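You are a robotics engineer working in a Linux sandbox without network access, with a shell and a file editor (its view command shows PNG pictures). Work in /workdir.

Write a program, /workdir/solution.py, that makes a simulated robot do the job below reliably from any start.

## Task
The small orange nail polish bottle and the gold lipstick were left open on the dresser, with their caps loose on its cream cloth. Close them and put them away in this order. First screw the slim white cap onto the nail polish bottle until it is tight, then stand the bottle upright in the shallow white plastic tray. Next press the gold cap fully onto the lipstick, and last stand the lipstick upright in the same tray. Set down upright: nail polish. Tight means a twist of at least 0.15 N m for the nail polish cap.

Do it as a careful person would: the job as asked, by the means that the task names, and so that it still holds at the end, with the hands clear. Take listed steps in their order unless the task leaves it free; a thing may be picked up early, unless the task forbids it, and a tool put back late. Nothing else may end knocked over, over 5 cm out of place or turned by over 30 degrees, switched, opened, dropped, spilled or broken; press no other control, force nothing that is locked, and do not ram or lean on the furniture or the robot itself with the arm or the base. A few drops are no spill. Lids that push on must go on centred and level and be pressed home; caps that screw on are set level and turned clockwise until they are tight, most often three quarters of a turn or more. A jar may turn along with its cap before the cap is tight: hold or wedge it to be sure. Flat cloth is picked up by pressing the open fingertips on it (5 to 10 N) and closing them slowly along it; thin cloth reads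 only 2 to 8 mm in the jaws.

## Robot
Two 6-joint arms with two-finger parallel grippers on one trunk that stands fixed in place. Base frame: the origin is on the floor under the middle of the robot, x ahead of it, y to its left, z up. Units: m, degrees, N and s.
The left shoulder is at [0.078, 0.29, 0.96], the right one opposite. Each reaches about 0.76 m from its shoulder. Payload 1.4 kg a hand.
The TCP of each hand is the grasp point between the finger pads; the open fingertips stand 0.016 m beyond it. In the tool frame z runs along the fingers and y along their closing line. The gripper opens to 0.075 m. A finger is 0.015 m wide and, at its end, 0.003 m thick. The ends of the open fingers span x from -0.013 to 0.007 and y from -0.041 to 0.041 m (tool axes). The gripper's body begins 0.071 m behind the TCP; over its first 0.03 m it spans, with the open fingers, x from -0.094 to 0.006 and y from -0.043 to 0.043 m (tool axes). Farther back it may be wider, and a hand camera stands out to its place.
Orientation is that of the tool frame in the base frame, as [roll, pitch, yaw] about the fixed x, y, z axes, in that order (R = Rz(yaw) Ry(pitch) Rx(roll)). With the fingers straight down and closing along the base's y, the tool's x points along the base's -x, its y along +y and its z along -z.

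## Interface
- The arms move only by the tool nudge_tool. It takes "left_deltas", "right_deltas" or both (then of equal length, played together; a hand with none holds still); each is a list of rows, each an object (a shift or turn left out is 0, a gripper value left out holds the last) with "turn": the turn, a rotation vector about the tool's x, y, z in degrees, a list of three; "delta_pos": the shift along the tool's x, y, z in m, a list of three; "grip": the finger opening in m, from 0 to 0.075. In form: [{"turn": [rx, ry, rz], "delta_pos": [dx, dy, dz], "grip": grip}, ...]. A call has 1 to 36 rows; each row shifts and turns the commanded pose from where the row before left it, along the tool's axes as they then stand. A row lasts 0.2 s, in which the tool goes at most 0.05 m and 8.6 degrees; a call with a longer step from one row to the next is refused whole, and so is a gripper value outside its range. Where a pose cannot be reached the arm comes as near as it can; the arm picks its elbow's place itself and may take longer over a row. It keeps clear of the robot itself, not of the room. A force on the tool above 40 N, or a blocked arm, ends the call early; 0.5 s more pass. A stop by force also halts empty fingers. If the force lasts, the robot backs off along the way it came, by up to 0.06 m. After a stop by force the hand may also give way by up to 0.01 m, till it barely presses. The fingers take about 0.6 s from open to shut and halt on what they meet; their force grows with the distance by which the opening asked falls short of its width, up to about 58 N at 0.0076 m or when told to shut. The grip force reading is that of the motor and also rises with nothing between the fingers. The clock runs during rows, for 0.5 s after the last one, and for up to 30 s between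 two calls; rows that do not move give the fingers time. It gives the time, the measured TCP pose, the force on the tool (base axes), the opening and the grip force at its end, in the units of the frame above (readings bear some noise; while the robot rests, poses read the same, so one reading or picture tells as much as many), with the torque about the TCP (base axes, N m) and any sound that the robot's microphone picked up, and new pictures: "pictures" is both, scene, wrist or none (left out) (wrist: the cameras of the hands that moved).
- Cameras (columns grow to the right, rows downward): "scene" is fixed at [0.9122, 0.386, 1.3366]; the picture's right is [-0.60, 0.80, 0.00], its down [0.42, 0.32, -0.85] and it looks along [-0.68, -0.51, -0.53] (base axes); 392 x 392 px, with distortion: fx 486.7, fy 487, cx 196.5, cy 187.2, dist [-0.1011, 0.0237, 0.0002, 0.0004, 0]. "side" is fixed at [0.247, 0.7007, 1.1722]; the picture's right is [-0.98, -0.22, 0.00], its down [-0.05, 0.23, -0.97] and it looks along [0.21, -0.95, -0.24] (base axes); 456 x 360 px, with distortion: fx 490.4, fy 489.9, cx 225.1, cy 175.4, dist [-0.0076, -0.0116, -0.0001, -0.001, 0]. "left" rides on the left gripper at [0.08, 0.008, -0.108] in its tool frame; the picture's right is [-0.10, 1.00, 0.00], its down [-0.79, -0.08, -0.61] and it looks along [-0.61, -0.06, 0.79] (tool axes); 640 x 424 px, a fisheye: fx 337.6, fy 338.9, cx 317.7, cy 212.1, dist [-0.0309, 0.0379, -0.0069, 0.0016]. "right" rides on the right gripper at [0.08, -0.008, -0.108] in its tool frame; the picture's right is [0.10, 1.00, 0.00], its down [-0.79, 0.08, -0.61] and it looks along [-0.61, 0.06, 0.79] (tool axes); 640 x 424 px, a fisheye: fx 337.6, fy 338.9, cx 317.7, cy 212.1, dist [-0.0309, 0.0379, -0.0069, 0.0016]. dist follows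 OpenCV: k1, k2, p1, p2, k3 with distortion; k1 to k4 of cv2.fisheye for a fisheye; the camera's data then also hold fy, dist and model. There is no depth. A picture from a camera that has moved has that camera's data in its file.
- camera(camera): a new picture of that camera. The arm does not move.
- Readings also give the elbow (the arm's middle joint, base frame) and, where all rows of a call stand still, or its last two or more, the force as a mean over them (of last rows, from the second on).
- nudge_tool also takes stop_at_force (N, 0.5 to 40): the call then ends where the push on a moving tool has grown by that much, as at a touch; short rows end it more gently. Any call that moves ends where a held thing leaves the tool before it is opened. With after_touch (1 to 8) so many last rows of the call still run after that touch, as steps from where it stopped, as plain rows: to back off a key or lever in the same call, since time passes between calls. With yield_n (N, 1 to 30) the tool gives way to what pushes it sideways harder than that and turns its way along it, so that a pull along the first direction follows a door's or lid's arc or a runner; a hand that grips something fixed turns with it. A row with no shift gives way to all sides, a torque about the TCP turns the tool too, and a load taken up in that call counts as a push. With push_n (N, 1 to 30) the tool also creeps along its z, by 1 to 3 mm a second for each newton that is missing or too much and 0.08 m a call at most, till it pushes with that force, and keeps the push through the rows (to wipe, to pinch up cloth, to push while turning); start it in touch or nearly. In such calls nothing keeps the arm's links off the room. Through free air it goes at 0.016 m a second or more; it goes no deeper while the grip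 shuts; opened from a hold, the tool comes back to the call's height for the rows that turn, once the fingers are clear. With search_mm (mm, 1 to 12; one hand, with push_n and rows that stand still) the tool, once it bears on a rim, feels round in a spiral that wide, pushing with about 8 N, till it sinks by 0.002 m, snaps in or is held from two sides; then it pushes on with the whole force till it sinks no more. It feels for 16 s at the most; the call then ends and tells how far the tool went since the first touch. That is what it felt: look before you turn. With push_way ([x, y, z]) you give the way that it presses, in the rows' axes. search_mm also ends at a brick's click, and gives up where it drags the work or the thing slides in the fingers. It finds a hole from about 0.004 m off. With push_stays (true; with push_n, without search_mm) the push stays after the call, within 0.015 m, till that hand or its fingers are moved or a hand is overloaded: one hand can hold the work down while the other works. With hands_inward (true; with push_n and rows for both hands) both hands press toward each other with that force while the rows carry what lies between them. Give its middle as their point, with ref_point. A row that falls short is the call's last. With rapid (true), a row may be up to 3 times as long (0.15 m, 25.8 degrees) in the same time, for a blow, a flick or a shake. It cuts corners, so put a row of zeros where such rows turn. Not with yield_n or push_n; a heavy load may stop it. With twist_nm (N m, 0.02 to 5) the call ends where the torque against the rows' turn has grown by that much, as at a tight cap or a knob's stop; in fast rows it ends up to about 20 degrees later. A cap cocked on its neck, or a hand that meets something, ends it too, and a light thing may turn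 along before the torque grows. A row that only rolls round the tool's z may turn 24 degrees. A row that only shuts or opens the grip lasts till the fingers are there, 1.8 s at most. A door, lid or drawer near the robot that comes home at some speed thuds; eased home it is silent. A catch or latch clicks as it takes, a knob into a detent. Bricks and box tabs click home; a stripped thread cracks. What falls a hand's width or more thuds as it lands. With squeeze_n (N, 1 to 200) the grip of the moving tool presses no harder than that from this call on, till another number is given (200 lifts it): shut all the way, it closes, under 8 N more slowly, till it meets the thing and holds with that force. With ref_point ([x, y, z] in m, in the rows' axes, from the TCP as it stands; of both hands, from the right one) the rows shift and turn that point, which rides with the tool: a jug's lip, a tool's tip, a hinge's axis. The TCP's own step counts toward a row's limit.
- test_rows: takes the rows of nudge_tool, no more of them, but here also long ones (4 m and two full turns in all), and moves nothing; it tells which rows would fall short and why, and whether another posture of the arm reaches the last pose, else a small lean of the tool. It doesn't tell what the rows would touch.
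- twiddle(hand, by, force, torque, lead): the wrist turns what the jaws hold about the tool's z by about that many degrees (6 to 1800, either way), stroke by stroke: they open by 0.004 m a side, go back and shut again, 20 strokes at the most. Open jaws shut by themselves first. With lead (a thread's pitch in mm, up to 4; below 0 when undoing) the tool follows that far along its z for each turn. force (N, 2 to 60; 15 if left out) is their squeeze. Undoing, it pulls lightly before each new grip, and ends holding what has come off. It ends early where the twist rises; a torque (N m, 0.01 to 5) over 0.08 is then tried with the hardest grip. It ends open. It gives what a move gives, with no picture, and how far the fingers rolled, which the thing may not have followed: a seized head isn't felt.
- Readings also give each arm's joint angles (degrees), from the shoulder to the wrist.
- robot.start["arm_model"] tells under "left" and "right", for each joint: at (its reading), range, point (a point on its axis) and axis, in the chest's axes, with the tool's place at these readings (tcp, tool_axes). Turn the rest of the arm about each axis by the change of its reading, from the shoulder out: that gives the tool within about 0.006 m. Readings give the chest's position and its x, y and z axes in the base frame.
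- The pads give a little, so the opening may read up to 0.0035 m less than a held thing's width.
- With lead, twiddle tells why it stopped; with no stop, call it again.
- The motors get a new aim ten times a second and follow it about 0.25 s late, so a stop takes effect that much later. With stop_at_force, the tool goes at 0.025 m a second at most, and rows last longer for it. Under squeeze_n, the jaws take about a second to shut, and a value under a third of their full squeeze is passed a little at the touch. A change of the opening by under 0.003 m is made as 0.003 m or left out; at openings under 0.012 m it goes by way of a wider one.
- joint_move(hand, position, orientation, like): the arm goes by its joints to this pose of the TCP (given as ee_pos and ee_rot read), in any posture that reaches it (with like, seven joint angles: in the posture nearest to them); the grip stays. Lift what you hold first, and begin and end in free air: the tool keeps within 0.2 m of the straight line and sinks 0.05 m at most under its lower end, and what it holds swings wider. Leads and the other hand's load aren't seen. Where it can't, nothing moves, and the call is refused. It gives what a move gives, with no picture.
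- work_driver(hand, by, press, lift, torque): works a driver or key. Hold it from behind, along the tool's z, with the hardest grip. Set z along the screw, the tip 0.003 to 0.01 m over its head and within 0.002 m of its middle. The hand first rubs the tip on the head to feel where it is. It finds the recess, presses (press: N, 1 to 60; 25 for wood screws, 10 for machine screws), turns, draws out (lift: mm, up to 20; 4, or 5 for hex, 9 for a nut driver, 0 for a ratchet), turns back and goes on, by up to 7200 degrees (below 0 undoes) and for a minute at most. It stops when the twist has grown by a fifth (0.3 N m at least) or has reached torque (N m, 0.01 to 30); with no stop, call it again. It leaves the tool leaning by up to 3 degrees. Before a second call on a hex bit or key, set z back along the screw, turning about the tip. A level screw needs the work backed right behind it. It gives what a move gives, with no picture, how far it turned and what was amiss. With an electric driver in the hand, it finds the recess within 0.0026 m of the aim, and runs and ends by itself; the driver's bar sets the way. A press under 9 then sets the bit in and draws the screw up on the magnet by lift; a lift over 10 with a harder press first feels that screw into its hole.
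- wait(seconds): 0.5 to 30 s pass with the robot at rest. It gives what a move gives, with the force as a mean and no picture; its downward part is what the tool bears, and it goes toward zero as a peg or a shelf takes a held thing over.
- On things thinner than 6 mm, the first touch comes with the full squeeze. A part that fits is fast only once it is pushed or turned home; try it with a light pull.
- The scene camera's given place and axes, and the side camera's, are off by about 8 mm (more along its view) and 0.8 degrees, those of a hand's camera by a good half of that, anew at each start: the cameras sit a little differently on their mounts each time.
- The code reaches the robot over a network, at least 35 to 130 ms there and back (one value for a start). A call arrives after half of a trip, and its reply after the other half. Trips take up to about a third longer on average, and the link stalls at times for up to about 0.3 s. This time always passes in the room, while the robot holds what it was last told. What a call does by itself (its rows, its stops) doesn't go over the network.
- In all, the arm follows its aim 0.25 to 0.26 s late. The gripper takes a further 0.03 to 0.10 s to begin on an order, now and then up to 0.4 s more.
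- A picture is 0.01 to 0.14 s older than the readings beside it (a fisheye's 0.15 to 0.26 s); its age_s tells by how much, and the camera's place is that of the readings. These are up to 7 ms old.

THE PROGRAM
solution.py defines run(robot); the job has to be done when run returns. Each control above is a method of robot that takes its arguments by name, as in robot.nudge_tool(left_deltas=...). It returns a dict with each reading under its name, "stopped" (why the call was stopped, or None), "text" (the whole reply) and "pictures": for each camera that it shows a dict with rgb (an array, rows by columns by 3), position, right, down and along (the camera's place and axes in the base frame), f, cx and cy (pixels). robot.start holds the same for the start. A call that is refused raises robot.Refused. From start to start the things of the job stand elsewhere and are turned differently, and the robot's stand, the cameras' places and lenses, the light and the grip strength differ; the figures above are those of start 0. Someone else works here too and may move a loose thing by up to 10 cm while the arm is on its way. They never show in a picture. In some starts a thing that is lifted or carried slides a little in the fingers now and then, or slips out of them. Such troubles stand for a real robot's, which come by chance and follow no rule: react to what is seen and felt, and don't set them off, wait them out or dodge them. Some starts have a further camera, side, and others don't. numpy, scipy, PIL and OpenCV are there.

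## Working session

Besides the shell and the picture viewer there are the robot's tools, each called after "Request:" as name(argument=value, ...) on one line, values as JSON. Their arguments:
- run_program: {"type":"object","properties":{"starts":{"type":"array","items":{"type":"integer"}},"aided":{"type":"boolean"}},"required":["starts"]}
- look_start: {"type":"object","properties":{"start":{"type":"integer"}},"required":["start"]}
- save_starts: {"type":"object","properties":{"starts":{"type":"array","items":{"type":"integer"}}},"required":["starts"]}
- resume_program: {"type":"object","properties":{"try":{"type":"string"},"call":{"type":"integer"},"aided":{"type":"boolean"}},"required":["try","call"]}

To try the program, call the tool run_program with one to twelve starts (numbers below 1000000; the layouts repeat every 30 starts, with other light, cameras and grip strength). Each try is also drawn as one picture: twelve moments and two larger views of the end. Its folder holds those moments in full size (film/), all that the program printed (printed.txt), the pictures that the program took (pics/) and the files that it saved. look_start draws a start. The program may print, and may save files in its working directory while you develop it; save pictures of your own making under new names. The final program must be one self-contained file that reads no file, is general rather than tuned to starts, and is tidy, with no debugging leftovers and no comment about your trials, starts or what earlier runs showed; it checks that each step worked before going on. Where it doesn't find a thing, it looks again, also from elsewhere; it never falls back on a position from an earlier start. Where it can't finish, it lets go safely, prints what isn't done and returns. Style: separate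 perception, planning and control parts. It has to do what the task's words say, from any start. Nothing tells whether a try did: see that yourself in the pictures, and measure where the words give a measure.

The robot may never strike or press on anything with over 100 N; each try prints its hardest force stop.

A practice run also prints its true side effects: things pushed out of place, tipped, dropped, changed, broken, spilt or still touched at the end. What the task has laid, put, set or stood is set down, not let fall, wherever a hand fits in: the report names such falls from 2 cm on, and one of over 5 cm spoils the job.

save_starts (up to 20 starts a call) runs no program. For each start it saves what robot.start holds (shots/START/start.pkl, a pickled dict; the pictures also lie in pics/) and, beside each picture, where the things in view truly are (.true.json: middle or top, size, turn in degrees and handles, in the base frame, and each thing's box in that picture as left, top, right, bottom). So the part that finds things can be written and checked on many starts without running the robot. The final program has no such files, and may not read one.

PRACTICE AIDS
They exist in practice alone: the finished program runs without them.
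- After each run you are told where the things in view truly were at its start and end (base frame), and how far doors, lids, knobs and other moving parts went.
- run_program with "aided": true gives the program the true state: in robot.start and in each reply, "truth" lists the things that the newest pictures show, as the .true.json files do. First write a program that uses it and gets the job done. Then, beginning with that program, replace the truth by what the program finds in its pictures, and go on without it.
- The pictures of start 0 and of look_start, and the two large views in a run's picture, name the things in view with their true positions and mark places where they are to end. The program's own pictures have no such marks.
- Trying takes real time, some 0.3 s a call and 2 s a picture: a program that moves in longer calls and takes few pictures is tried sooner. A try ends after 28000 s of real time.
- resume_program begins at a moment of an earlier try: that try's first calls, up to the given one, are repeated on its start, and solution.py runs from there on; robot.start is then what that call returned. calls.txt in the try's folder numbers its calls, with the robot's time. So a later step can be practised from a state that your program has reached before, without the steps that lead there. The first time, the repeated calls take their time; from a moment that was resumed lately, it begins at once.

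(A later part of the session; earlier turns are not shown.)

```bash
cd /workdir && cat src/3_finding.py
```

```text
# =============================================================================
# Perception: finding the things, the tray and the dresser's front edge
# =============================================================================

def grid(frame, half, step):
    """Points of a square in a frame's x-y plane; x grows along the rows."""
    x, y = np.meshgrid(*[np.arange(-round(half / step), round(half / step) + 1) * step] * 2)
    return place(frame, np.stack([x, y, 0 * x], axis=-1))


def rough_match(view, name, solid, middles, axis):
    """A quick measure of how well a picture shows a thing at each of many places."""
    paint, pixels = paint_image(view, name), view.project(middles)
    likely = view.shows(pixels) & (sample(paint, pixels) > 0.35)
    middles = middles[likely][:, None]
    rays = unit(middles - view.eye)
    levels = np.linspace(0.1, 0.92, 7) * solid.height
    spine, radii = middles + (levels[:, None] - solid.height / 2) * axis, solid.radius_at(levels)[:, None]
    aside, ends = unit(np.cross(rays, axis)), np.array([[-1.0], [1.0]])
    away = np.cross(axis, aside) * np.sign(-rays @ axis)[..., None]
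    rims = middles + ends * (solid.height / 2 * axis + solid.profile[[1, -2], :1] * away)
    steps, pale = [], []
    for edge, outward in ((spine + radii * aside, aside), (spine - radii * aside, -aside),
                          (rims, ends * np.cross(aside, rays))):
        pixels = view.project(np.array([edge - 3 * MM * outward, edge + 3 * MM * outward]))
        steps.append(paint_step(name, *sample(paint, pixels)).mean(axis=1))
        pale.append(sample(view.paints["pale"], pixels).min(axis=0).mean(axis=1))
    scores = np.zeros(likely.shape, np.float32)
    scores[likely] = 0.7 * np.minimum(steps[0], steps[1]) + 0.3 * steps[2]
    if solid.paint == "white":
        scores[likely] *= ramp(np.mean(pale, axis=0), 0.65, 0.95)
    if solid is SOLIDS[LIPSTICK]:
        scores[likely] *= ramp(sample(view.paints["pink"], view.project(spine[:, -2:])).max(axis=1), 0.1, 0.5)
    return scores


def fine_match(view, parts, known):
    """How well a view shows a thing and its cap, given as (name, pose) pairs, as far as they are not much hidden."""
    doubt, least_share = 3, 0.75
    if len(parts) > 1:
        doubt, least_share = (3 * MM * view.focal[0] / np.linalg.norm(parts[0][1][:3, 3] - view.eye)) ** 2, 0.3
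    matches, shift = [], 0
    for name, where in parts:
        outline, share = solid_outline(view, name, where, known + [part for part in parts if part[0] != name], 2 * MM)
        if share <= least_share:
            break
        outline.pixels += shift
        shift, match = best_shift(outline, name, doubt * np.eye(2))
        matches.append(match)
    return matches


def search(views, name, riders, near, half, axes, known):
    """The pose at which several views show a thing best, resting on a level square, and how well.

    riders and known list (name, pose) pairs: of its cap in its own frame, and of the things that it is not to be
    taken for. In a single view, whose tilt may be some degrees off, the thing's size tells how far away it is.
    """
    solid, peaks = CAPPED_LIPSTICK if name == LIPSTICK and riders else SOLIDS[name], []
    bodies = [place(there, SOLIDS[other].corners(1 * MM)) for other, there in known if other in SOLIDS]
    frees, floor = [1 - view.cover(bodies) for view in views], grid(pose(near), half, 3 * MM)
    for axis in axes:
        middles = floor + UP * (axis[2] * solid.height / 2 + np.hypot(*axis[:2]) * solid.radius)
        scores = [rough_match(view, name, solid, middles, axis) * sample(free, view.project(middles))
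                  for view, free in zip(views, frees)]
        total = sum(cv2.dilate(score, np.ones((3, 3))) for score in scores) + 0.2 * sum(scores)
        tops = (total == cv2.dilate(total, np.ones((9, 9)))) & (total > 0.3)
        peaks += [(middle, axis) for middle in middles[tops][np.argsort(-total[tops])[:1 if axis[:2].any() else 8]]]
    best, eye = (None, 0), views[-1].eye
    for peak, axis in peaks:
        for middle in eye + np.outer(1.07 ** np.arange(-4, 5) if len(views) == 1 else 1, peak - eye):
            where = pose(middle - axis * solid.height / 2, axes_along(axis) @ rotation(UP * azimuth_of(axis)))
            parts = [(name, where)] + [(rider, where @ seat) for rider, seat in riders]
            around = grid(pose(middle), 4 * MM, 2 * MM)
            scores = [matches + ([] if riders else [rough_match(view, name, solid, around, axis).max()])
                      for view in views if (matches := fine_match(view, parts, known))]
            if sum(len(pair) == 2 for pair in scores) >= min(2, len(views)):
                best = max(best, (where, np.concatenate(scores).mean()), key=itemgetter(1))
    return best


def tilted_axes(tilts):
    """Directions all round, about ten degrees apart, at these angles (degrees) from the upright."""
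    return [UP * np.cos(tilt) + heading(azimuth) * np.sin(tilt) for tilt in np.array(tilts) * DEG
            for azimuth in np.linspace(0, 2 * np.pi, max(1, round(36 * np.sin(tilt))), endpoint=False)]


def rolled(image, rows, columns):
    """The image with each pixel replaced by the one so many rows and columns on."""
    return np.roll(image, (-rows, -columns), (0, 1))


def from_above(view, frame, half, step):
    """A square of a plane as a view shows it; the layers are brightness (log), paleness and whether it is seen."""
    pixels = view.project(grid(frame, half, step))
    light = np.log(sample(view.rgb, pixels).sum(axis=-1) + 30)
    return np.dstack([light, sample(view.paints["pale"], pixels), view.shows(pixels, 8)]).astype(np.float32)


def turned_layers(image, degrees):
    size = len(image)
    return cv2.split(cv2.warpAffine(image, cv2.getRotationMatrix2D((size // 2, size // 2), degrees, 1), (size, size)))


def find_tray(views, near, reach, turn=90):
    """The tray's pose, within reach and so many degrees' turn of the pose near, and how well its bright rim shows."""
    step, half, centre, best = 2 * MM, reach + 0.105, shifted(near, UP * Tray.HEIGHT), (None, 0)
    images = [from_above(view, centre, half, step) for view in views]
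    allowed = np.linalg.norm(grid(pose(), half, step), axis=-1) < reach
    length, width = np.round(Tray.HALF / step).astype(int)
    for yaw in np.arange(-turn, turn + 1, 2.5):
        layers, score = [turned_layers(image, yaw) for image in images], 1
        count = sum(shown for _, _, shown in layers) + 0.1
        for down, right in ((1, 0), (-1, 0), (0, 1), (0, -1)):
            rim = 0.03
            for light, pale, shown in layers:
                drop = light - 0.7 * rolled(light, 2 * down, 2 * right) - 0.3 * rolled(light, -2 * down, -2 * right)
                rim += shown * cv2.dilate(pale * ramp(drop, 0.02, 0.15), np.ones((3, 1) if down else (1, 3)))
            side = (2 * length - 7, 1) if down else (1, 2 * width - 7)
            score *= rolled(cv2.blur(rim / count, side, borderType=cv2.BORDER_CONSTANT), down * width, right * length)
        floor = cv2.blur((sum(pale * shown for _, pale, shown in layers) + 0.1) / count, (2 * length - 3, 2 * width - 3))
        score = cv2.blur(np.maximum(score, 0) ** 0.25 * floor, (3, 3)) * allowed
        if score.max() > best[1]:
            y, x = (np.array(np.unravel_index(score.argmax(), score.shape)) - len(score) // 2) * step
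            best = centre @ pose(axes=rotation(UP * yaw * DEG)) @ pose([x, y, -Tray.HEIGHT]), score.max()
    return best


def find_hem(views, near):
    """A frame on the cloth's hem that faces the robot (x points onto the cloth), and how well the hem shows."""
    step, half, best = 3 * MM, 0.3, (None, 0)
    images = [from_above(view, pose(near), half, step) for view in views]
    for azimuth in azimuth_of(near) / DEG + np.arange(-75, 76):
        drops, count = 0, 0.1
        for light, pale, shown in (turned_layers(image, azimuth) for image in images):
            both = shown[:, 6:] * shown[:, :-6]
            drops, count = drops + both * pale[:, 6:] * ramp(light[:, 6:] - light[:, :-6], 0.1, 0.8), count + both
        hem = np.convolve((drops / count)[45:-45, :len(count) // 2].mean(axis=0), np.ones(5) / 5, "same")
        if hem.max() > best[1]:
            best = pose(near, rotation(UP * azimuth * DEG)) @ pose([(hem.argmax() + 3) * step - half, 0, 0]), hem.max()
    return best


class Eyes:
    """Takes pictures with the hands' cameras and keeps the tracker up to date."""

    WORKSPACE = np.array([0.5, -0.03, 0.0]), 0.35
    WOOD_RIM = 0.025
    FOUND, FOUND_ORANGE = 0.74, 0.6

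    def __init__(self, robot, tracker):
        self.robot, self.tracker, self.views = robot, tracker, []
        self.missed, self.lost = dict.fromkeys(SOLIDS, 2), set()

    def look(self, side, names=tuple(SOLIDS), backdrop=None):
        """Take a picture and follow the named things in it; return those that were seen where expected."""
        tracker = self.tracker
        view = tracker.view(side, self.robot.camera(camera=side)["pictures"][side])
        if backdrop:
            view.fade_backdrop(backdrop)
        self.views = [old for old in self.views[-3:] if np.linalg.norm(old.eye - view.eye) > 0.03] + [view]
        matches = tracker.follow(view, [name for name in tracker.solids if name in names and not self.is_lost(name)])
        for name, match in matches.items():
            self.missed[name] = 0 if tracker.is_seen(name, match) else self.missed[name] + 1
        return [name for name in matches if not self.missed[name]]

    def is_lost(self, name):
        return name in self.lost or self.tracker.carrier(name) in self.lost

    def last_views(self, count=4):
        return [self.tracker.review(view) for view in self.views[-count:-1]] + self.views[-1:]

    def shows(self, name, where, height):
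        """Whether the last view shows the paint of a thing at this pose, at some height of its near side."""
        view, solid = self.views[-1], SOLIDS[name]
        near_side = azimuth_of(place(inverse(where), view.eye)) + np.array([-40, 0, 40]) * DEG
        rim = place(where, [UP * height + solid.radius_at(height) * heading(angle) for angle in near_side])
        return sample(view.paints[solid.paint], view.project(rim)).max() > 0.6

    def shows_neck(self):
        return self.shows(BOTTLE, self.tracker[BOTTLE], SOLIDS[BOTTLE].height - 1 * MM)

    def find_missed(self):
        """Search the last views for the things that were missed.

        The faint white cap may be missed once. A cap waits for its base, which is easier to tell.
        """
        for name in SOLIDS:
            if name in BASES and self.missed[BASES[name]]:
                continue
            if self.missed[name] > (name == WHITE_CAP) and self.tracker.things.get(name, [TABLE])[0] == TABLE:
                self.find(name)

    def whereabouts(self, name, half):
        """The middle and half the side of the square of the dresser top in which a thing can be."""
        near, half = (self.tracker[name][:3, 3], half) if name in self.tracker.things else self.WORKSPACE
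        return np.r_[near[:2], self.tracker.table_height], half

    def seek(self, name, fallen=False):
        """Where the last views show a thing, or None; it takes several for the faint white cap or a fallen thing."""
        tracker, several = self.tracker, fallen or name == WHITE_CAP
        views, load = self.last_views(3 if several else 1), tracker.load(name)
        if several and len(views) < 2:
            return None
        known = [(other, tracker[other]) for other in tracker.things
                 if other not in (FRONT, name, *load) and not self.missed.get(other) and not self.is_lost(other)]
        riders = [(cap, inverse(tracker[name]) @ tracker[cap]) for cap in load]
        tilts = [0, 90, 65, 45, 25][:1 if not fallen else 2 if name == WHITE_CAP else None]
        where, score = search(views, name, riders, *self.whereabouts(name, 0.18), tilted_axes(tilts), known)
        return where if score > (self.FOUND_ORANGE if several and name == BOTTLE else self.FOUND) else None

    def find(self, name, fallen=False):
        """Search the last views for a thing and follow it from there; tell whether it was found."""
        tracker, view, where = self.tracker, self.views[-1], self.seek(name, fallen)
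        if where is None:
            return False
        if is_upright(where):
            doubt = 5 if fallen or name == WHITE_CAP else 12
            tracker.sight(name, view.side, where, spread(doubt, doubt, doubt, 0.1, 0.1, 0.1))
            tracker.ground(name)
        else:
            tracker.sight(name, view.side, where, spread(4, 5, 5, 10, 3 + 20 * where[2, 2], 0.1))
        tracker.follow(view, [name, *tracker.load(name)])
        self.missed[name] = 0
        self.lost.discard(name)
        return True

    def note(self, landmark, where):
        self.tracker.sight(landmark, self.views[-1].side, where, spread(1, 1, 1, 0.1, 0.1, 0.1))
        return True

    def find_tray(self):
        """Search the last views for the tray; tell whether it was found."""
        near, half = self.whereabouts(TRAY, 0.22)
        where, score = find_tray(self.last_views(), pose(near), half - 0.105)
        return score > 0.52 and self.note(TRAY, where)

    def sees_tray(self):
        """Whether the last view shows the tray about where it is expected."""
        where, score = find_tray(self.views[-1:], self.tracker[TRAY], 0.014, 5)
        return score > 0.42 and self.note(TRAY, where)

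    def find_front(self):
        """Search the last views for the cloth's hem, which runs along the dresser's front edge."""
        near = np.mean([self.tracker[name][:3, 3] for name in self.tracker.solids], axis=0)
        where, score = find_hem(self.last_views(), near)
        if score > 0.4:
            self.note(FRONT, where @ pose([-self.WOOD_RIM, 0, 0]))
```

```bash
cd /workdir && cat src/4_planning.py
```

```text
# =============================================================================
# Planning: room, routes and poses
# =============================================================================

# Balls (x, y, z, radius) round the wrist, the camera and its bar, in the tool frame.
HAND_BALLS = np.array([(-44, 0, z, 33) for z in range(-110, -260, -15)] + [(88, y, -118, 19) for y in (-9, 9)]
                      + [(x, 0, -118, 8) for x in range(0, 80, 8)]) * MM
# The upper front edge of the beam that the arms stand on, from an arm's foot.
TRUNK_EDGE = np.array([0.105, 0, -0.08])


def filled(corners):
    """Points all over a convex body, as balls of no size."""
    shares = np.linspace(0, 1, 13)[:, None, None, None]
    points = (corners[:, None] * shares + corners * (1 - shares)).reshape(-1, 3)
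    points = np.r_[corners, points[np.unique(np.round(points / (8 * MM)), axis=0, return_index=True)[1]]]
    return np.c_[points, np.zeros(len(points))]


def hand_balls(opening):
    return np.vstack([HAND_BALLS] + [filled(corners) for corners in hand_corners(pose(), opening)])


def placed_balls(tool, balls, base):
    """A hand's balls at a pose, and one for the wrist motor, which faces away from the arm's base."""
    wrist = place(tool, [-0.044, 0, -0.185])
    motor = wrist + 0.058 * unit(np.cross(tool[:3, 2], np.cross(UP, wrist - base)))
    return np.vstack([motor, place(tool, balls[:, :3])]), np.r_[0.035, balls[:, 3]]


def forearm_balls(arm, joints):
    return np.linspace(*arm.chain(joints)[1][2:4], 8), np.linspace(0.06, 0.025, 8)


def outside(*excesses):
    """Signed distance from a box, given by how much points exceed it in square directions."""
    return np.linalg.norm(np.maximum(excesses, 0), axis=0) + np.minimum(np.max(excesses, axis=0), 0)


def backed(tool, distance):
    return tool @ pose([0, 0, -distance])


def hand_azimuth(tool):
    return azimuth_of(np.cross(tool[:3, 1], UP))


def down_the_axis(thing, height, azimuth):
    """The tool's pose with its fingers along a thing's axis, from above."""
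    return pose(place(thing, UP * height), axes_along(thing[:3, 2]) @ hand_axes(azimuth, 0))


def held_upright(tool, thing, foot, azimuth, axis=UP):
    """Where a tool has to be, facing azimuth, for the thing that it holds to stand on foot (or to take another axis)."""
    tool = turned(tool, turn_between(thing[:3, 2], axis), thing[:3, 3])
    return shifted(turned(tool, UP * (azimuth - hand_azimuth(tool)), thing[:3, 3]), foot - thing[:3, 3])


def can_stand_up(tool, thing):
    """Whether a hand that holds a thing so is neither on its back nor pointing up once the thing is upright."""
    return is_upright(thing) or thing[:3, 2] @ tool[:3, 0] < -0.3 and thing[:3, 2] @ tool[:3, 2] < 0.05


class Room:
    """What one hand, with its load, can reach and has to keep clear of.

    With opening, the hand is taken as empty and so far open. work names the things that it
    may touch. other_goal is a pose that the other hand is about to go to; alone leaves that hand out.
    """

    # The ornaments stand at the back of the dresser. The hands keep to a front
    # strip of this depth, and to a bay round each thing that they go farther back for.
    STRIP = 0.175
    MOST_COST, CRAMPED = 10, 0.85
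    JOINT_MARGINS = np.array([4, 4, 9, 4, 6, 4]) * DEG

    def __init__(self, tracker, side, opening=None, work=(), other_goal=None, alone=False):
        self.tracker, self.side, self.poses = tracker, side, tracker.poses()
        self.base, other = tracker.arms[side].base, OTHER[side]
        self.balls = hand_balls(opening) if opening else self.loaded_hand(side)
        self.frames = {name: inverse(self.poses[name]) for name in tracker.things
                       if name not in (*work, *tracker.load(side), *tracker.load(other))}
        tools = [self.poses[other]] + ([] if other_goal is None else [other_goal])
        placed = [placed_balls(tool, self.loaded_hand(other), tracker.arms[other].base) for tool in tools]
        placed += [forearm_balls(tracker.arms[other], tracker.joints_for(other, tool)[0]) for tool in tools]
        points, radii = map(np.concatenate, zip(*placed))
        self.other_hand = None if alone else (KDTree(points), points[radii > 0], radii[radii > 0])
        self.places = [self.poses[name][:3, 3] for name in tracker.solids if name not in tracker.load(side)]

    def loaded_hand(self, side, sag=0.0):
        """The balls of a hand and its load, which may slide down by sag."""
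        back = inverse(shifted(self.poses[side], UP * sag))
        return np.vstack([hand_balls(self.tracker.openings[side])] + [
            filled(place(back @ self.poses[name], SOLIDS[name].corners())) for name in self.tracker.load(side)])

    def gaps(self, tool):
        """For each obstacle, the hand's distance from it in units of the wanted distance."""
        points, radii = placed_balls(tool, self.balls, self.base)
        for name, frame in self.frames.items():
            local = place(frame, points)
            x, y, z = local.T
            if name == FRONT:
                yield (outside(-x - 6 * MM, z) - radii).min() / (8 * MM)
                bays = [min(inset, place(frame, tool[:3, 3])[0]) + 0.045 - np.maximum(np.abs(y - along) - 0.06, 0)
                        for inset, along, _ in place(frame, self.places)]
                yield (np.maximum(self.STRIP, np.max(bays, axis=0)) - x - radii).min() / (25 * MM)
            elif name == TRAY:
                beyond, side = Tray.beyond_wall(local), np.sign(Tray.beyond_wall(place(frame, tool[:3, 3])))
                off_wall = np.where(radii > 0, np.abs(beyond), side * beyond) - 2 * MM
                yield (outside(off_wall, z - Tray.HEIGHT) - radii).min() / (24 * MM)
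            else:
                solid = SOLIDS[name]
                yield (outside(np.hypot(x, y) - solid.radius, z - solid.height, -z) - radii).min() / (18 * MM)
        yield (outside(*(points - self.base - TRUNK_EDGE).T[::2]) - radii).min() / (20 * MM)
        if self.other_hand:
            cloud, centres, sizes = self.other_hand
            distances = np.minimum(cloud.query(points, distance_upper_bound=0.08)[0], (cdist(points, centres) - sizes).min(axis=1))
            yield ((distances - radii).min() - 15 * MM) / (30 * MM)

    def crowding(self, tool):
        """0 with room all round, 1 or more where the hand would touch something."""
        return sum(max(0, 1 - gap) ** 2 for gap in self.gaps(tool))

    def strain(self, *tools):
        """A cost for an arm that is nearly stretched at one of some poses; infinite if one is out of reach."""
        bend = np.inf
        for tool in tools:
            joints, miss = self.tracker.joints_for(self.side, tool, margin=self.JOINT_MARGINS)
            if miss > 0.3 * MM:
                return np.inf
            bend = min(bend, joints[2])
        return ramp(bend, 40 * DEG, 10 * DEG) ** 2

    def effort(self, *tools):
        """The arm's strain and the worst crowding at some poses."""
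        strain = self.strain(*tools)
        return strain + max(map(self.crowding, tools)) if strain < np.inf else strain

    def cheapest(self, options, further_cost=None):
        """Of some (cost, tool pose, poses on its way), the least cost in all and its tool pose, if any is tolerable."""
        least, choice = self.MOST_COST, None
        for cost, *tools in sorted(options, key=itemgetter(0)):
            if cost < least:
                cost += self.crowding(tools[0])
            if cost < least:
                cost += self.effort(*tools)
            if cost < least and further_cost:
                cost += further_cost(tools[0])
            if cost < least:
                least, choice = cost, tools[0]
        return least, choice

    def best(self, options, purpose, further_cost=None):
        choice = self.cheapest(options, further_cost)[1]
        if choice is None:
            raise NoWay(f"the {self.side} hand finds no way to {purpose}")
        return choice

    def route(self, goal):
        """The joint readings at the corners of a way to goal, lifted or drawn back as far as it takes to keep clear."""
        def joints(tool):
            return self.tracker.joints_for(self.side, tool)[0]

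        start, least, choice = self.poses[self.side], np.inf, None
        self.balls, routes = self.loaded_hand(self.side, sag=0.015), [[]]
        for rise, back in product((0, 0.025, 0.05, 0.09, 0.14), (0, 0.05)):
            top = max(start[2, 3], goal[2, 3]) + rise
            corners = [joints(shifted(end, UP * (top - end[2, 3]) - heading(hand_azimuth(end)) * back))
                       for end in (start, goal)]
            routes += [corners[:1], corners[1:], corners]
        for corners in routes:
            cost = self.route_cost([self.tracker.joints[self.side], *corners, joints(goal)], least)
            if cost < least:
                least, choice = cost, corners
        return choice + [joints(goal)]

    def route_cost(self, corners, enough):
        """The length of a way, made longer where it is crowded or takes a load off the dresser; counted up to enough."""
        tools = [self.tracker.tool_at(self.side, joints) for a, b in zip(corners, corners[1:])
                 for joints in np.linspace(a, b, int(np.abs((b - a) * Arm.LEVERS).max() / 0.015) + 2)]
        steps = [np.linalg.norm(difference(a, b) * [1, 1, 1, 0.1, 0.1, 0.1]) for a, b in zip(tools, tools[1:])]
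        cost, loaded = 0.02 * len(corners) + sum(steps), self.tracker.load(self.side)
        for step, tool in zip(steps, tools):
            if cost < enough:
                risk = self.crowding(tool) + (ramp(place(self.frames[FRONT], tool[:3, 3])[0], 0.035, 0) if loaded else 0)
                cost += 40 * step * risk * (1 + risk)
        return cost


class Planner(Room):
    """Chooses one hand's poses for the steps of the job."""

    TURNS = np.array([0, -12, 12, -24, 24, -36, 36, -50, 50]) * DEG
    LEANS = TURNS[:5]
    STAND_OFF = 0.05
    FALLEN_GRIP, FALLEN_PLAY = 0.019, 0.004

    def outward(self, point):
        """The azimuth from the shoulder to a point."""
        return azimuth_of(point - self.base)

    @property
    def inward(self):
        """The azimuth from the dresser's front to its back."""
        return azimuth_of(self.poses[FRONT][:3, 0])

    def overlooks(self):
        """Poses from which the left camera overlooks the space in front of the robot."""
        return [pose(self.base * [1, 1, 0] + heading(bearing * DEG) * radius + UP * height,
                     hand_axes(azimuth * DEG, pitch * DEG))
                for radius, bearing, height, azimuth, pitch in [
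                    (0.47, -25, 0.99, -30, 27), (0.47, -12, 0.95, -25, 35), (0.47, -38, 0.97, -50, 25),
                    (0.41, -25, 0.98, -35, 18), (0.48, -30, 0.95, -20, 35), (0.52, -5, 0.96, -45, 40)]]

    def resting(self):
        """A raised pose that is out of the way."""
        bearings = self.TURNS - np.sign(self.base[1]) * 30 * DEG
        return self.best([(abs(turn), pose(self.base * [1, 1, 0] + heading(bearing) * 0.19 + UP, hand_axes(bearing, 15 * DEG)))
                          for turn, bearing in zip(self.TURNS, bearings)], "rest")

    def watch(self, point, azimuth, distance, height, pitch):
        """A pose about so far from a point and above it, with a free view of it."""
        def things_in_the_way(tool):
            eye = place(tool, self.tracker.mounts[self.side][:3, 3])
            return sum(SOLIDS.get(name, Tray).hides(place(frame, [point]), place(frame, eye))[0]
                       for name, frame in self.frames.items()
                       if name != FRONT and np.linalg.norm(place(frame, point)[:2]) > 0.02)

        options = [(0.5 * abs(turn) + 3 * (farther + higher),
                    pose(point - heading(azimuth + turn) * (distance + farther) + UP * (height + higher),
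                         hand_axes(azimuth + turn, pitch)))
                   for turn in self.TURNS for farther in (0, 0.015, 0.03, 0.05, 0.08) for higher in (0, 0.02, 0.04, 0.07)]
        return self.best(options, "look on", things_in_the_way)

    def views_down(self, point):
        """Poses from which the camera looks down on a point, as steeply as the arm allows."""
        reach = np.linalg.norm((point - self.base)[:2])
        distance, pitch = np.interp(reach, [0.42, 0.68], [0.02, 0.11]), np.interp(reach, [0.42, 0.68], [12, 36]) * DEG
        return [self.watch(point, self.outward(point) + turn * DEG, distance, 0.11, pitch) for turn in (35, -35, 0)]

    def grasp(self, name, height, pitch, then_to=None, swerve=0, turns=TURNS):
        """A pose that takes a standing thing at this height, and that can go on to the point then_to."""
        def going_on(tool):
            axes = rotation(UP * (self.outward(then_to) - hand_azimuth(tool))) @ tool[:3, :3]
            return self.strain(pose(then_to, axes))

        point, options = place(self.poses[name], UP * height), []
        then_to = point if then_to is None else then_to
        for turn in turns:
            for more in np.arange(-min(20 * DEG, pitch), 70 * DEG - pitch, 4 * DEG):
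                for short in (0, 0.005):
                    tool = backed(pose(point, hand_axes(self.outward(point) + swerve + turn, pitch + more)), short)
                    options.append((0.5 * (abs(turn) + abs(more)) + 100 * short, tool, backed(tool, self.STAND_OFF)))
        return self.best(options, f"take the {name}", going_on)

    def takeover(self):
        """A pose that takes the bottle by its cap, from above and square to the hand that holds it."""
        swerve = hand_azimuth(self.poses[OTHER[self.side]]) + 85 * DEG - self.outward(self.poses[WHITE_CAP][:3, 3])
        return self.grasp(WHITE_CAP, 0.02, 0, place(self.poses[TRAY], UP * 0.1), swerve, self.TURNS[:4])

    def fallen_grasps(self, part, where, turns, pitches, asides):
        """(cost, pose a little above a grasp, stand-off) for taking a part that lies at this pose with the fingertips."""
        point, along = place(where, UP * self.FALLEN_GRIP), azimuth_of(where[:3, 2])
        floor, opening = self.tracker.floor_at(point), self.fallen_opening(part)
        for turn, pitch, lean, aside in product(np.array(turns) * DEG, np.array(pitches) * DEG, self.LEANS, asides):
            tool = pose(point, rotation(heading(along) * lean) @ hand_axes(along + turn, pitch)) @ pose([0, aside, 0])
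            least = (np.vstack(hand_corners(tool, opening))[:, 2].min() - floor) / tool[2, 2]
            cost = 2 * abs(np.sin(turn)) + abs(lean) + 0.5 * abs(pitch + 25 * DEG) + 70 * abs(aside)
            for short in {max(least, 0), max(least, 0.008)} if least < 0.0125 else ():
                yield (cost + 70 * short, shifted(backed(tool, short), UP * self.FALLEN_PLAY),
                       shifted(backed(tool, self.STAND_OFF), UP * 0.015))

    @classmethod
    def fallen_opening(cls, part):
        return 2 * SOLIDS[part].radius_at(cls.FALLEN_GRIP) + 0.013

    def fallen_grasp(self, part, to_stand):
        """The cost, the pose and the crowding of the best grasp: one to stand the part up, else one to turn it freely."""
        def detour(tool):
            if to_stand and can_stand_up(tool, where):
                return 0
            return 2.5 - 0.4 * np.cos(hand_azimuth(tool) - self.outward(tool[:3, 3]))

        where = self.poses[part]
        grasps = self.fallen_grasps(part, where, [0, -25, 25, 180, 155, 205], range(-35, 60, 10), [0, -3.5 * MM, 3.5 * MM])
        cost, tool = self.cheapest([(cost + detour(tools[0]), *tools) for cost, *tools in grasps],
                                   lambda tool: 2 * (self.crowding(tool) > self.CRAMPED))
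        return (np.inf, None, np.inf) if tool is None else (cost, shifted(tool, -UP * self.FALLEN_PLAY), self.crowding(tool))

    def lay(self, name, part):
        """A pose in which the held thing lies on the cloth, best such that a hand can then stand it up by this part."""
        def raising(laid):
            where = shifted(laid, -UP * 0.01) @ inverse(tool) @ self.poses[part]
            costs = [hand.cheapest(hand.fallen_grasps(part, where, [0], [-15], [0]))[0] for hand in hands]
            return min(3, *costs) + 2 * self.strain(laid)

        hands = [Planner(self.tracker, side, self.fallen_opening(part), alone=True) for side in OTHER]
        tool, thing, options = self.poses[self.side], self.poses[name], []
        seat, feet = inverse(tool) @ thing, sorted(self.cloth_feet(0.08), key=itemgetter(0))[:12:3]
        gripped, level = pose(tool[:3, 3], thing[:3, :3]), thing[:3, 2] * [1, 1, 0]
        for (cost, foot), turn, lean, tip in product(feet, np.arange(-120, 121, 20) * DEG, self.LEANS, self.LEANS[::2]):
            laid = held_upright(tool, gripped, foot, self.outward(foot) + turn, level)
            laid = turned(turned(laid, -laid[:3, 1] * tip, foot), (laid @ seat)[:3, 2] * lean, foot)
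            laid = shifted(laid, UP * (foot[2] - place(laid @ seat, SOLIDS[name].corners())[:, 2].min()))
            options.append((cost / 2 + abs(laid[2, 1]) + 5 * tip, shifted(laid, UP * 0.01), laid, shifted(laid, UP * 0.03)))
        return shifted(self.best(options, f"lay the {name} down", raising), -UP * 0.01)

    def bring(self, name, feet, rise=0.03):
        """A pose in which the held thing stands upright on one of the (cost, point) feet, and the hand touches nothing."""
        def touching(tool):
            return self.MOST_COST * (min(self.gaps(shifted(tool, -UP * 0.006))) < 0)

        options = []
        for (cost, foot), turn in product(feet, self.TURNS):
            tool = held_upright(self.poses[self.side], self.poses[name], foot, self.outward(foot) + turn)
            options.append((cost + 0.5 * abs(turn), shifted(tool, UP * 0.01), tool, shifted(tool, UP * rise)))
        return shifted(self.best(options, f"bring the {name} to its place", touching), -UP * 0.01)

    def level_grasp(self):
        """A pose that holds the bottle low and from the side, which leaves its cap to the other hand."""
        options = []
        for turn in self.TURNS * 0.6:
            azimuth = self.inward - 15 * DEG + turn
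            tool = backed(pose(place(self.poses[BOTTLE], UP * 0.014), hand_axes(azimuth, 85 * DEG)), 0.007)
            options.append((0.5 * abs(turn), tool, backed(tool, self.STAND_OFF)))
        return self.best(options, "hold the bottle")

    def turning(self, cap, azimuth):
        """The cost, and the hand's azimuth at the start, of quarter turns of a cap that a hand facing azimuth offers."""
        def cost(start):
            return 3 * self.effort(*(down_the_axis(cap, height, start - roll * DEG)
                                     for height, roll in ((0.025, 90), (0.025, 60), (0.025, 30), (0.06, 0))))

        return min((cost(start) + 0.1 * k, start) for k, start in enumerate(azimuth + np.array([90, 105, 75]) * DEG))

    def screwing_pose(self):
        """Where to hold the bottle, near the front edge, so that the other hand has room to turn the cap."""
        other = Planner(self.tracker, OTHER[self.side], 0.03, alone=True)
        seat, options = inverse(self.poses[self.side]) @ self.poses[WHITE_CAP], []
        middle = place(self.frames[FRONT], self.poses[TRAY][:3, 3])[1]
        for along in np.arange(-0.04, 0.11, 0.02):
            for inset in (0.06, 0.05, 0.04):
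                foot = place(self.poses[FRONT], [inset, middle + along, Tray.HEIGHT + 0.028])
                lean = np.cross(heading(other.outward(foot)), UP)
                for turn in self.TURNS[:7]:
                    tool = held_upright(self.poses[self.side], self.poses[BOTTLE], foot, self.inward - 12 * DEG + turn)
                    options += [(3 * abs(along) - 20 * inset + 0.5 * abs(turn) + 2 * tilt,
                                 turned(tool, lean * tilt, foot), backed(tool, self.STAND_OFF))
                                for tilt in np.array([0, 8, 16, 24]) * DEG]
        return self.best(options, "offer the cap", lambda tool: other.turning(tool @ seat, hand_azimuth(tool))[0])

    def tray_feet(self, name):
        """(cost, point) places on the tray's floor: the bottle goes to the right end, the lipstick to the left."""
        tray = self.poses[TRAY]
        end = np.sign(tray[1, 0]) * (1 if name == LIPSTICK else -1)
        return [(10 * np.hypot(along - 0.035, across), place(tray, [end * along, across, Tray.FLOOR]))
                for along in (0.05, 0.035, 0.02, 0, -0.02, -0.035, -0.05) for across in (-0.015, 0, 0.015)]

    def cloth_feet(self, inset):
        """(cost, point) places on the cloth beside the tray, about so far from the front edge and near the shoulder."""
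        feet = [place(self.poses[FRONT], [inset + deeper, along, 0])
                for along in np.arange(-0.2, 0.11, 0.02) for deeper in (0, 0.015)]
        return [(5 * np.linalg.norm(foot - self.base), np.r_[foot[:2], self.tracker.table_height]) for foot in feet
                if Tray.beyond_wall(place(self.frames[TRAY], foot)) > 0.06 and foot[1] > self.poses[TRAY][1, 3]
                and all(np.linalg.norm(place(self.frames[name], foot)) > 0.07 for name in SOLIDS if name in self.frames)]
```

```bash
cd /workdir && cat src/2_tracker.py
```

```text
# =============================================================================
# Perception: where the hands and the things truly are
# =============================================================================

def spread(*millimetres_and_degrees):
    return np.array(millimetres_and_degrees) * ([MM] * 3 + [DEG] * 3)


class Tracker:
    """An iterated Kalman filter over the arms' errors and the things' poses.

    Each arm has offsets of its joints, an offset of its camera's mount and
    some play that changes as it moves. Each thing has a pose on a carrier:
    the dresser top, a hand or another thing. The measurements are edges of
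    the things and of the fingers in the hands' pictures.
    """

    JOINT_OFFSETS = np.array([0.6, 2, 2, 3.5, 2, 3]) * DEG
    MOUNT = spread(4, 4, 4, 0.3, 0.3, 0.3)
    PLAY = spread(1.5, 1.5, 1.5, 0.25, 0.25, 0.25)
    STANDING = spread(20, 20, 0.2, 0.1, 0.1, 0.1)
    CREEP = spread(0.1, 0.1, 0.05, 0.02, 0.02, 0)
    HELD_CREEP = spread(0.3, 0.3, 0.3, 0.5, 0.5, 0)
    SHARED_EDGE_NOISE = np.array([0.3, 0.3, 0.5])
    SEEN, SEEN_IN_HAND = 0.42, 0.33

    def __init__(self, start):
        self.arms, self.blocks, sigmas = {side: Arm(start, side) for side in (LEFT, RIGHT)}, {}, []
        for key, sigma in ([((side, "joints"), self.JOINT_OFFSETS) for side in self.arms]
                           + [((side, "mount"), self.MOUNT) for side in self.arms]
                           + [((side, "play"), self.PLAY) for side in self.arms]
                           + [(TABLE, [0.05])] + [(name, self.STANDING) for name in (*SOLIDS, TRAY, FRONT)]):
            self.blocks[key] = slice(len(sigmas), len(sigmas) + len(sigma))
            sigmas += list(sigma)
        self.state, self.covariance = np.zeros(len(sigmas)), np.diag(np.square(sigmas))
        self.state[self.blocks[TABLE]] = 0.8
        self.things, self.joints, self.openings, self.tints = {}, {}, {}, {}
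        self.mounts = {side: inverse(read_pose(start, side)) @ View(start["pictures"][side], side).pose
                       for side in self.arms}
        self.read(start)

    def read(self, reply):
        """Take over the arms' readings; the play changes as the arms move."""
        for side, arm in self.arms.items():
            rough = np.array(reply[side + "_joint angles"])[Arm.JOINTS] * DEG
            q = arm.solve(read_pose(reply, side), rough)[0]
            travel = np.abs(q - self.joints.get(side, q)).max()
            keep = np.exp(-travel / (40 * DEG) - 0.02 * (travel > 0.1 * DEG))
            block = self.blocks[side, "play"]
            self.state[block] *= keep
            self.covariance[block] *= keep
            self.covariance[:, block] *= keep
            self.loosen((side, "play"), self.PLAY * np.sqrt(1 - keep ** 2))
            self.joints[side], self.openings[side] = q, reply[side + "_width"]

    def loosen(self, key, sigma):
        block = self.blocks[key]
        self.covariance[block, block] += np.diag(np.square(sigma))

    def put(self, name, carrier, where, sigma):
        """Note that a thing is at about this pose and rides on that carrier."""
        block = self.blocks[name]
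        self.things[name] = carrier, inverse(self.poses()[carrier]) @ where
        self.state[block] = self.covariance[block] = self.covariance[:, block] = 0
        self.loosen(name, sigma)

    def hand_over(self, name, carrier, sigma):
        """Note that a thing now rides on another carrier, and may have moved by about sigma."""
        block, slopes, where = self.blocks[name], self.slopes(), self[name]
        twists = (slopes[name] - slopes[carrier]).T
        change = np.eye(len(self.state))
        change[block] = np.c_[(twists[:, :3] + np.cross(twists[:, 3:], where[:3, 3])) @ where[:3, :3],
                              twists[:, 3:] @ where[:3, :3]].T
        self.covariance = change @ self.covariance @ change.T
        self.things[name], self.state[block] = (carrier, inverse(self[carrier]) @ where), 0
        self.loosen(name, sigma)

    def seat(self, name, carrier, height, sigma):
        """Note that a thing has come to rest upright on a carrier, at this height on it."""
        self.hand_over(name, carrier, sigma)
        self.things[name] = carrier, pose([*self.things[name][1][:2, 3], height])
        known = np.arange(len(self.state))[self.blocks[name]][2:]
        self.covariance[known] = self.covariance[:, known] = 0
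        self.covariance[known, known] = np.square(self.STANDING[2:])

    def insist(self, name, rows, misses):
        """Update the filter with the knowledge that some lengths are nil; rows tell how they go with a thing's pose."""
        slopes = np.zeros((len(rows), len(self.state)))
        slopes[:, self.blocks[name]] = rows
        doubt = slopes @ self.covariance @ slopes.T + np.eye(len(rows)) * (0.3 * MM) ** 2
        gain = self.covariance @ slopes.T @ np.linalg.inv(doubt)
        self.state -= gain @ misses
        self.covariance -= gain @ slopes @ self.covariance

    def sight(self, name, side, where, sigma):
        """Note a pose on the dresser such that it shares later corrections of the camera that saw it."""
        self.put(name, side, where, sigma)
        self.hand_over(name, TABLE, np.zeros(6))

    def floor_at(self, point):
        """The height of the cloth, or of the tray's floor, under a point."""
        in_tray = TRAY in self.things and Tray.beyond_wall(place(inverse(self[TRAY]), point)) < 0
        return self.table_height + Tray.FLOOR * in_tray

    def ground(self, name):
        """Note that a thing that has just been sighted stands upright on the floor under it."""
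        height = self.floor_at(self.middle(name)) - self.table_height
        self.insist(name, np.eye(6)[2:3], self.things[name][1][2:3, 3] - height)
        self.seat(name, TABLE, height, np.zeros(6))

    def pinch(self, name, side):
        """Note that a hand has shut on a thing, whose axis is thus midway between the pads."""
        self.hand_over(name, side, spread(1, 1, 1.5, 1.5, 1.5, 0.1))
        block, seat = self.blocks[name], self.things[name][1]
        closing, points = seat[1, :3], np.outer([0.25, 0.75], UP * SOLIDS[name].height)
        for motion in (np.r_[closing, 0, 0, 0] * 5 * MM, np.r_[0, 0, 0, np.cross(UP, closing)] * closing[2]):
            self.covariance[block, block] += np.outer(motion, motion)
        self.insist(name, np.c_[[closing, closing], np.cross(points, closing)], place(seat, points)[:, 1])

    @property
    def solids(self):
        return [name for name in SOLIDS if name in self.things]

    def carrier(self, name):
        return self.things[name][0]

    def load(self, carrier):
        """The things that ride on a carrier, and those that ride on them."""
        riders = [name for name in self.solids if self.carrier(name) == carrier]
        return riders + [name for rider in riders for name in self.load(rider)]

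    def poses(self, state=None):
        """The true poses of the dresser top, the tools, their cameras and the known things."""
        state = self.state if state is None else state
        out = {TABLE: pose(UP * state[self.blocks[TABLE]])}
        for side, arm in self.arms.items():
            joints, mount, play = (state[self.blocks[side, part]] for part in ("joints", "mount", "play"))
            out[side] = arm.forward(self.joints[side] + joints) @ offset(play)
            out[side, "camera"] = out[side] @ self.mounts[side] @ offset(mount)
        for name in sorted(self.things, key=lambda n: self.things[n][0] in SOLIDS):
            carrier, seat = self.things[name]
            out[name] = out[carrier] @ seat @ offset(state[self.blocks[name]])
        return out

    def __getitem__(self, key):
        return self.poses()[key]

    def middle(self, name):
        return place(self[name], UP * SOLIDS[name].height / 2)

    @property
    def table_height(self):
        return self.state[self.blocks[TABLE]][0]

    def joints_for(self, side, goal, near=None, margin=2 * DEG):
        """The joint readings at which the tool is truly at goal, or nearest to it, and by how much they miss it."""
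        offsets, play = (self.state[self.blocks[side, part]] for part in ("joints", "play"))
        near = self.joints[side] if near is None else near
        return self.arms[side].solve(goal @ inverse(offset(play)), near, margin, offsets)

    def tool_at(self, side, joints):
        """Where the tool truly is at these joint readings."""
        offsets, play = (self.state[self.blocks[side, part]] for part in ("joints", "play"))
        return self.arms[side].forward(joints + offsets) @ offset(play)

    def slopes(self):
        """For each pose, its twist about the base's origin per unit of each state variable."""
        backs = {key: inverse(p) for key, p in self.poses().items()}
        slopes = {key: np.zeros((6, len(self.state))) for key in backs}
        for i, nudge in enumerate(np.eye(len(self.state)) * 1e-6):
            for key, p in self.poses(self.state + nudge).items():
                m = p @ backs[key]
                slopes[key][:, i] = np.r_[m[:3, 3], m[2, 1], m[0, 2], m[1, 0]] / 1e-6
        return slopes

    def view(self, side, picture):
        """Take in a picture; the fingers' edges in it tell how the camera sits on the hand."""
        first = side not in self.tints
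        view = View(picture, side, self.tints.get(side))
        self.tints[side], view.joints = view.tint, self.joints[side]
        if first:
            shift = finger_shift(view, self.aim(view)[side], self.openings[side])
            self.state[self.blocks[side, "mount"]][:3] += shift @ self.mounts[side][:3, :3]
        self.fit(view, [side], (4, 3, 2, 2) if first else (2, 2), self.state)
        return view

    def aim(self, view):
        """Give a view the best known pose of its camera; return all poses."""
        poses, side = self.poses(), view.side
        view.pose = poses[side, "camera"]
        other = view.cover(hand_corners(poses[OTHER[side]], self.openings[OTHER[side]]))
        view.hidden = finger_mask(view, poses[side], self.openings[side]) + cv2.dilate(other, np.ones((5, 5)))
        return poses

    def review(self, view):
        """Give an older view the pose that its camera had, by what is now known of the arm."""
        joints, mount = (self.state[self.blocks[view.side, part]] for part in ("joints", "mount"))
        view.pose = self.arms[view.side].forward(view.joints + joints) @ self.mounts[view.side] @ offset(mount)
        return view

    def outline(self, view, name, poses, step=1.2 * MM):
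        others = [(other, poses[other]) for other in self.things if other not in (name, FRONT)]
        return solid_outline(view, name, poses[name], others, step)

    def measure(self, view, key, poses, reach):
        """The outline of a hand's fingers or of a thing, the distances to the picture's edges and their weight matrix."""
        if key in self.arms:
            outline = finger_outline(view, poses[key], self.openings[key])
            distances, clear = outline.edges(reach, 1.0, 20)
        else:
            outline = self.outline(view, key, poses)[0]
            distances, clear = outline.edges(reach, 0.4, 6)
            clear *= ramp(outline.beside(paint_image(view, key), -3), 0.05, 0.3)
        weights = np.diag(clear / (1 + (4 * distances / reach) ** 2))
        shared = np.c_[outline.across, np.ones(len(clear))]
        ties = np.linalg.inv(shared.T @ weights @ shared + np.diag(self.SHARED_EDGE_NOISE ** -2))
        return outline, distances, weights - weights @ shared @ ties @ shared.T @ weights

    def fit(self, view, keys, reaches, guess):
        """Update the filter with the edges of these hands or things, starting from a guess of the state."""
        prior, slopes, information = self.state.copy(), self.slopes(), scaled_inverse(self.covariance)
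        self.state = guess.copy()
        for reach in reaches:
            poses, total, pull = self.aim(view), information.copy(), information @ (prior - self.state)
            for key in keys:
                outline, distances, weights = self.measure(view, key, poses, reach)
                rows = outline.rows() @ (slopes[key] - slopes[view.side, "camera"])
                total += rows.T @ weights @ rows
                pull += rows.T @ weights @ distances
            self.covariance = scaled_inverse(total)
            self.state += self.covariance @ pull
        self.aim(view)

    def is_seen(self, name, match):
        """Whether an outline matches well enough; the fingers shade and hide much of a held thing."""
        return match > (self.SEEN_IN_HAND if self.carrier(name) in self.arms else self.SEEN)

    def spot(self, view, names):
        """Find the things' outlines one by one, each near where the ones before let it be expected.

        Returns the state that this suggests and how well each thing matched; hidden ones are left out.
        """
        prior, covariance, slopes, matches = self.state.copy(), self.covariance, self.slopes(), {}
        for name in [n for n in SOLIDS if n in names]:
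            outline, share = self.outline(view, name, self.aim(view), 2 * MM)
            if share > 0.3:
                across = outline.across
                rows = outline.rows() @ (slopes[name] - slopes[view.side, "camera"])
                rows = np.linalg.solve(across.T @ across + 0.1 * np.eye(2), across.T @ rows)
                doubt = rows @ covariance @ rows.T + np.eye(2)
                shift, matches[name] = best_shift(outline, name, doubt + np.eye(2))
                if self.is_seen(name, matches[name]):
                    gain = covariance @ rows.T @ np.linalg.inv(doubt)
                    self.state, covariance = self.state + gain @ shift, covariance - gain @ rows @ covariance
        guess, self.state = self.state, prior
        return guess, matches

    def check_grip(self, view, name):
        """Allow for a slide or turn of a held thing between the pads, if that fits the view clearly better."""
        covariance, match = self.covariance.copy(), self.spot(view, [name])[1].get(name, 1)
        seat, block = inverse(self[self.carrier(name)]) @ self[name], self.blocks[name]
        closing, grip = seat[1, :3], inverse(seat)[:3, 3]
        for motion in (np.r_[UP, 0, 0, 0] * 8 * MM, np.r_[np.cross(closing, UP), 0, 0, 0] * 3 * MM,
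                       np.r_[np.cross(grip, closing), closing] * 5 * DEG):
            self.covariance[block, block] += np.outer(motion, motion)
        if self.spot(view, [name])[1].get(name, 0) < max(match + 0.15, 0.5):
            self.covariance = covariance

    def shows_slides(self, view, name):
        """Whether a view can tell a slide: not of the faint cap from afar, nor of gold on gold."""
        if name == GOLD_CAP:
            return np.linalg.norm(self.middle(GOLD_CAP) - self.middle(LIPSTICK)) > 0.05
        return name != WHITE_CAP or self.carrier(name) == view.side

    def follow(self, view, names):
        """Follow the named things in a view; return how well each was seen, unless it was hidden."""
        for name in names:
            held = self.carrier(name) in self.arms
            self.loosen(name, self.HELD_CREEP if held else self.CREEP)
            if held and self.shows_slides(view, name):
                self.check_grip(view, name)
        guess, matches = self.spot(view, names)
        self.fit(view, [name for name in matches if self.is_seen(name, matches[name])], (4, 4, 3, 2, 2), guess)
        return matches


def scaled_inverse(matrix):
    scale = np.outer(*[np.diag(matrix) ** -0.5] * 2)
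    return np.linalg.inv(matrix * scale) * scale


def read_pose(reply, side):
    axes = Rotation.from_euler("xyz", reply[side + "_ee_rot"], degrees=True).as_matrix()
    return pose(reply[side + "_ee_pos"], axes)
```

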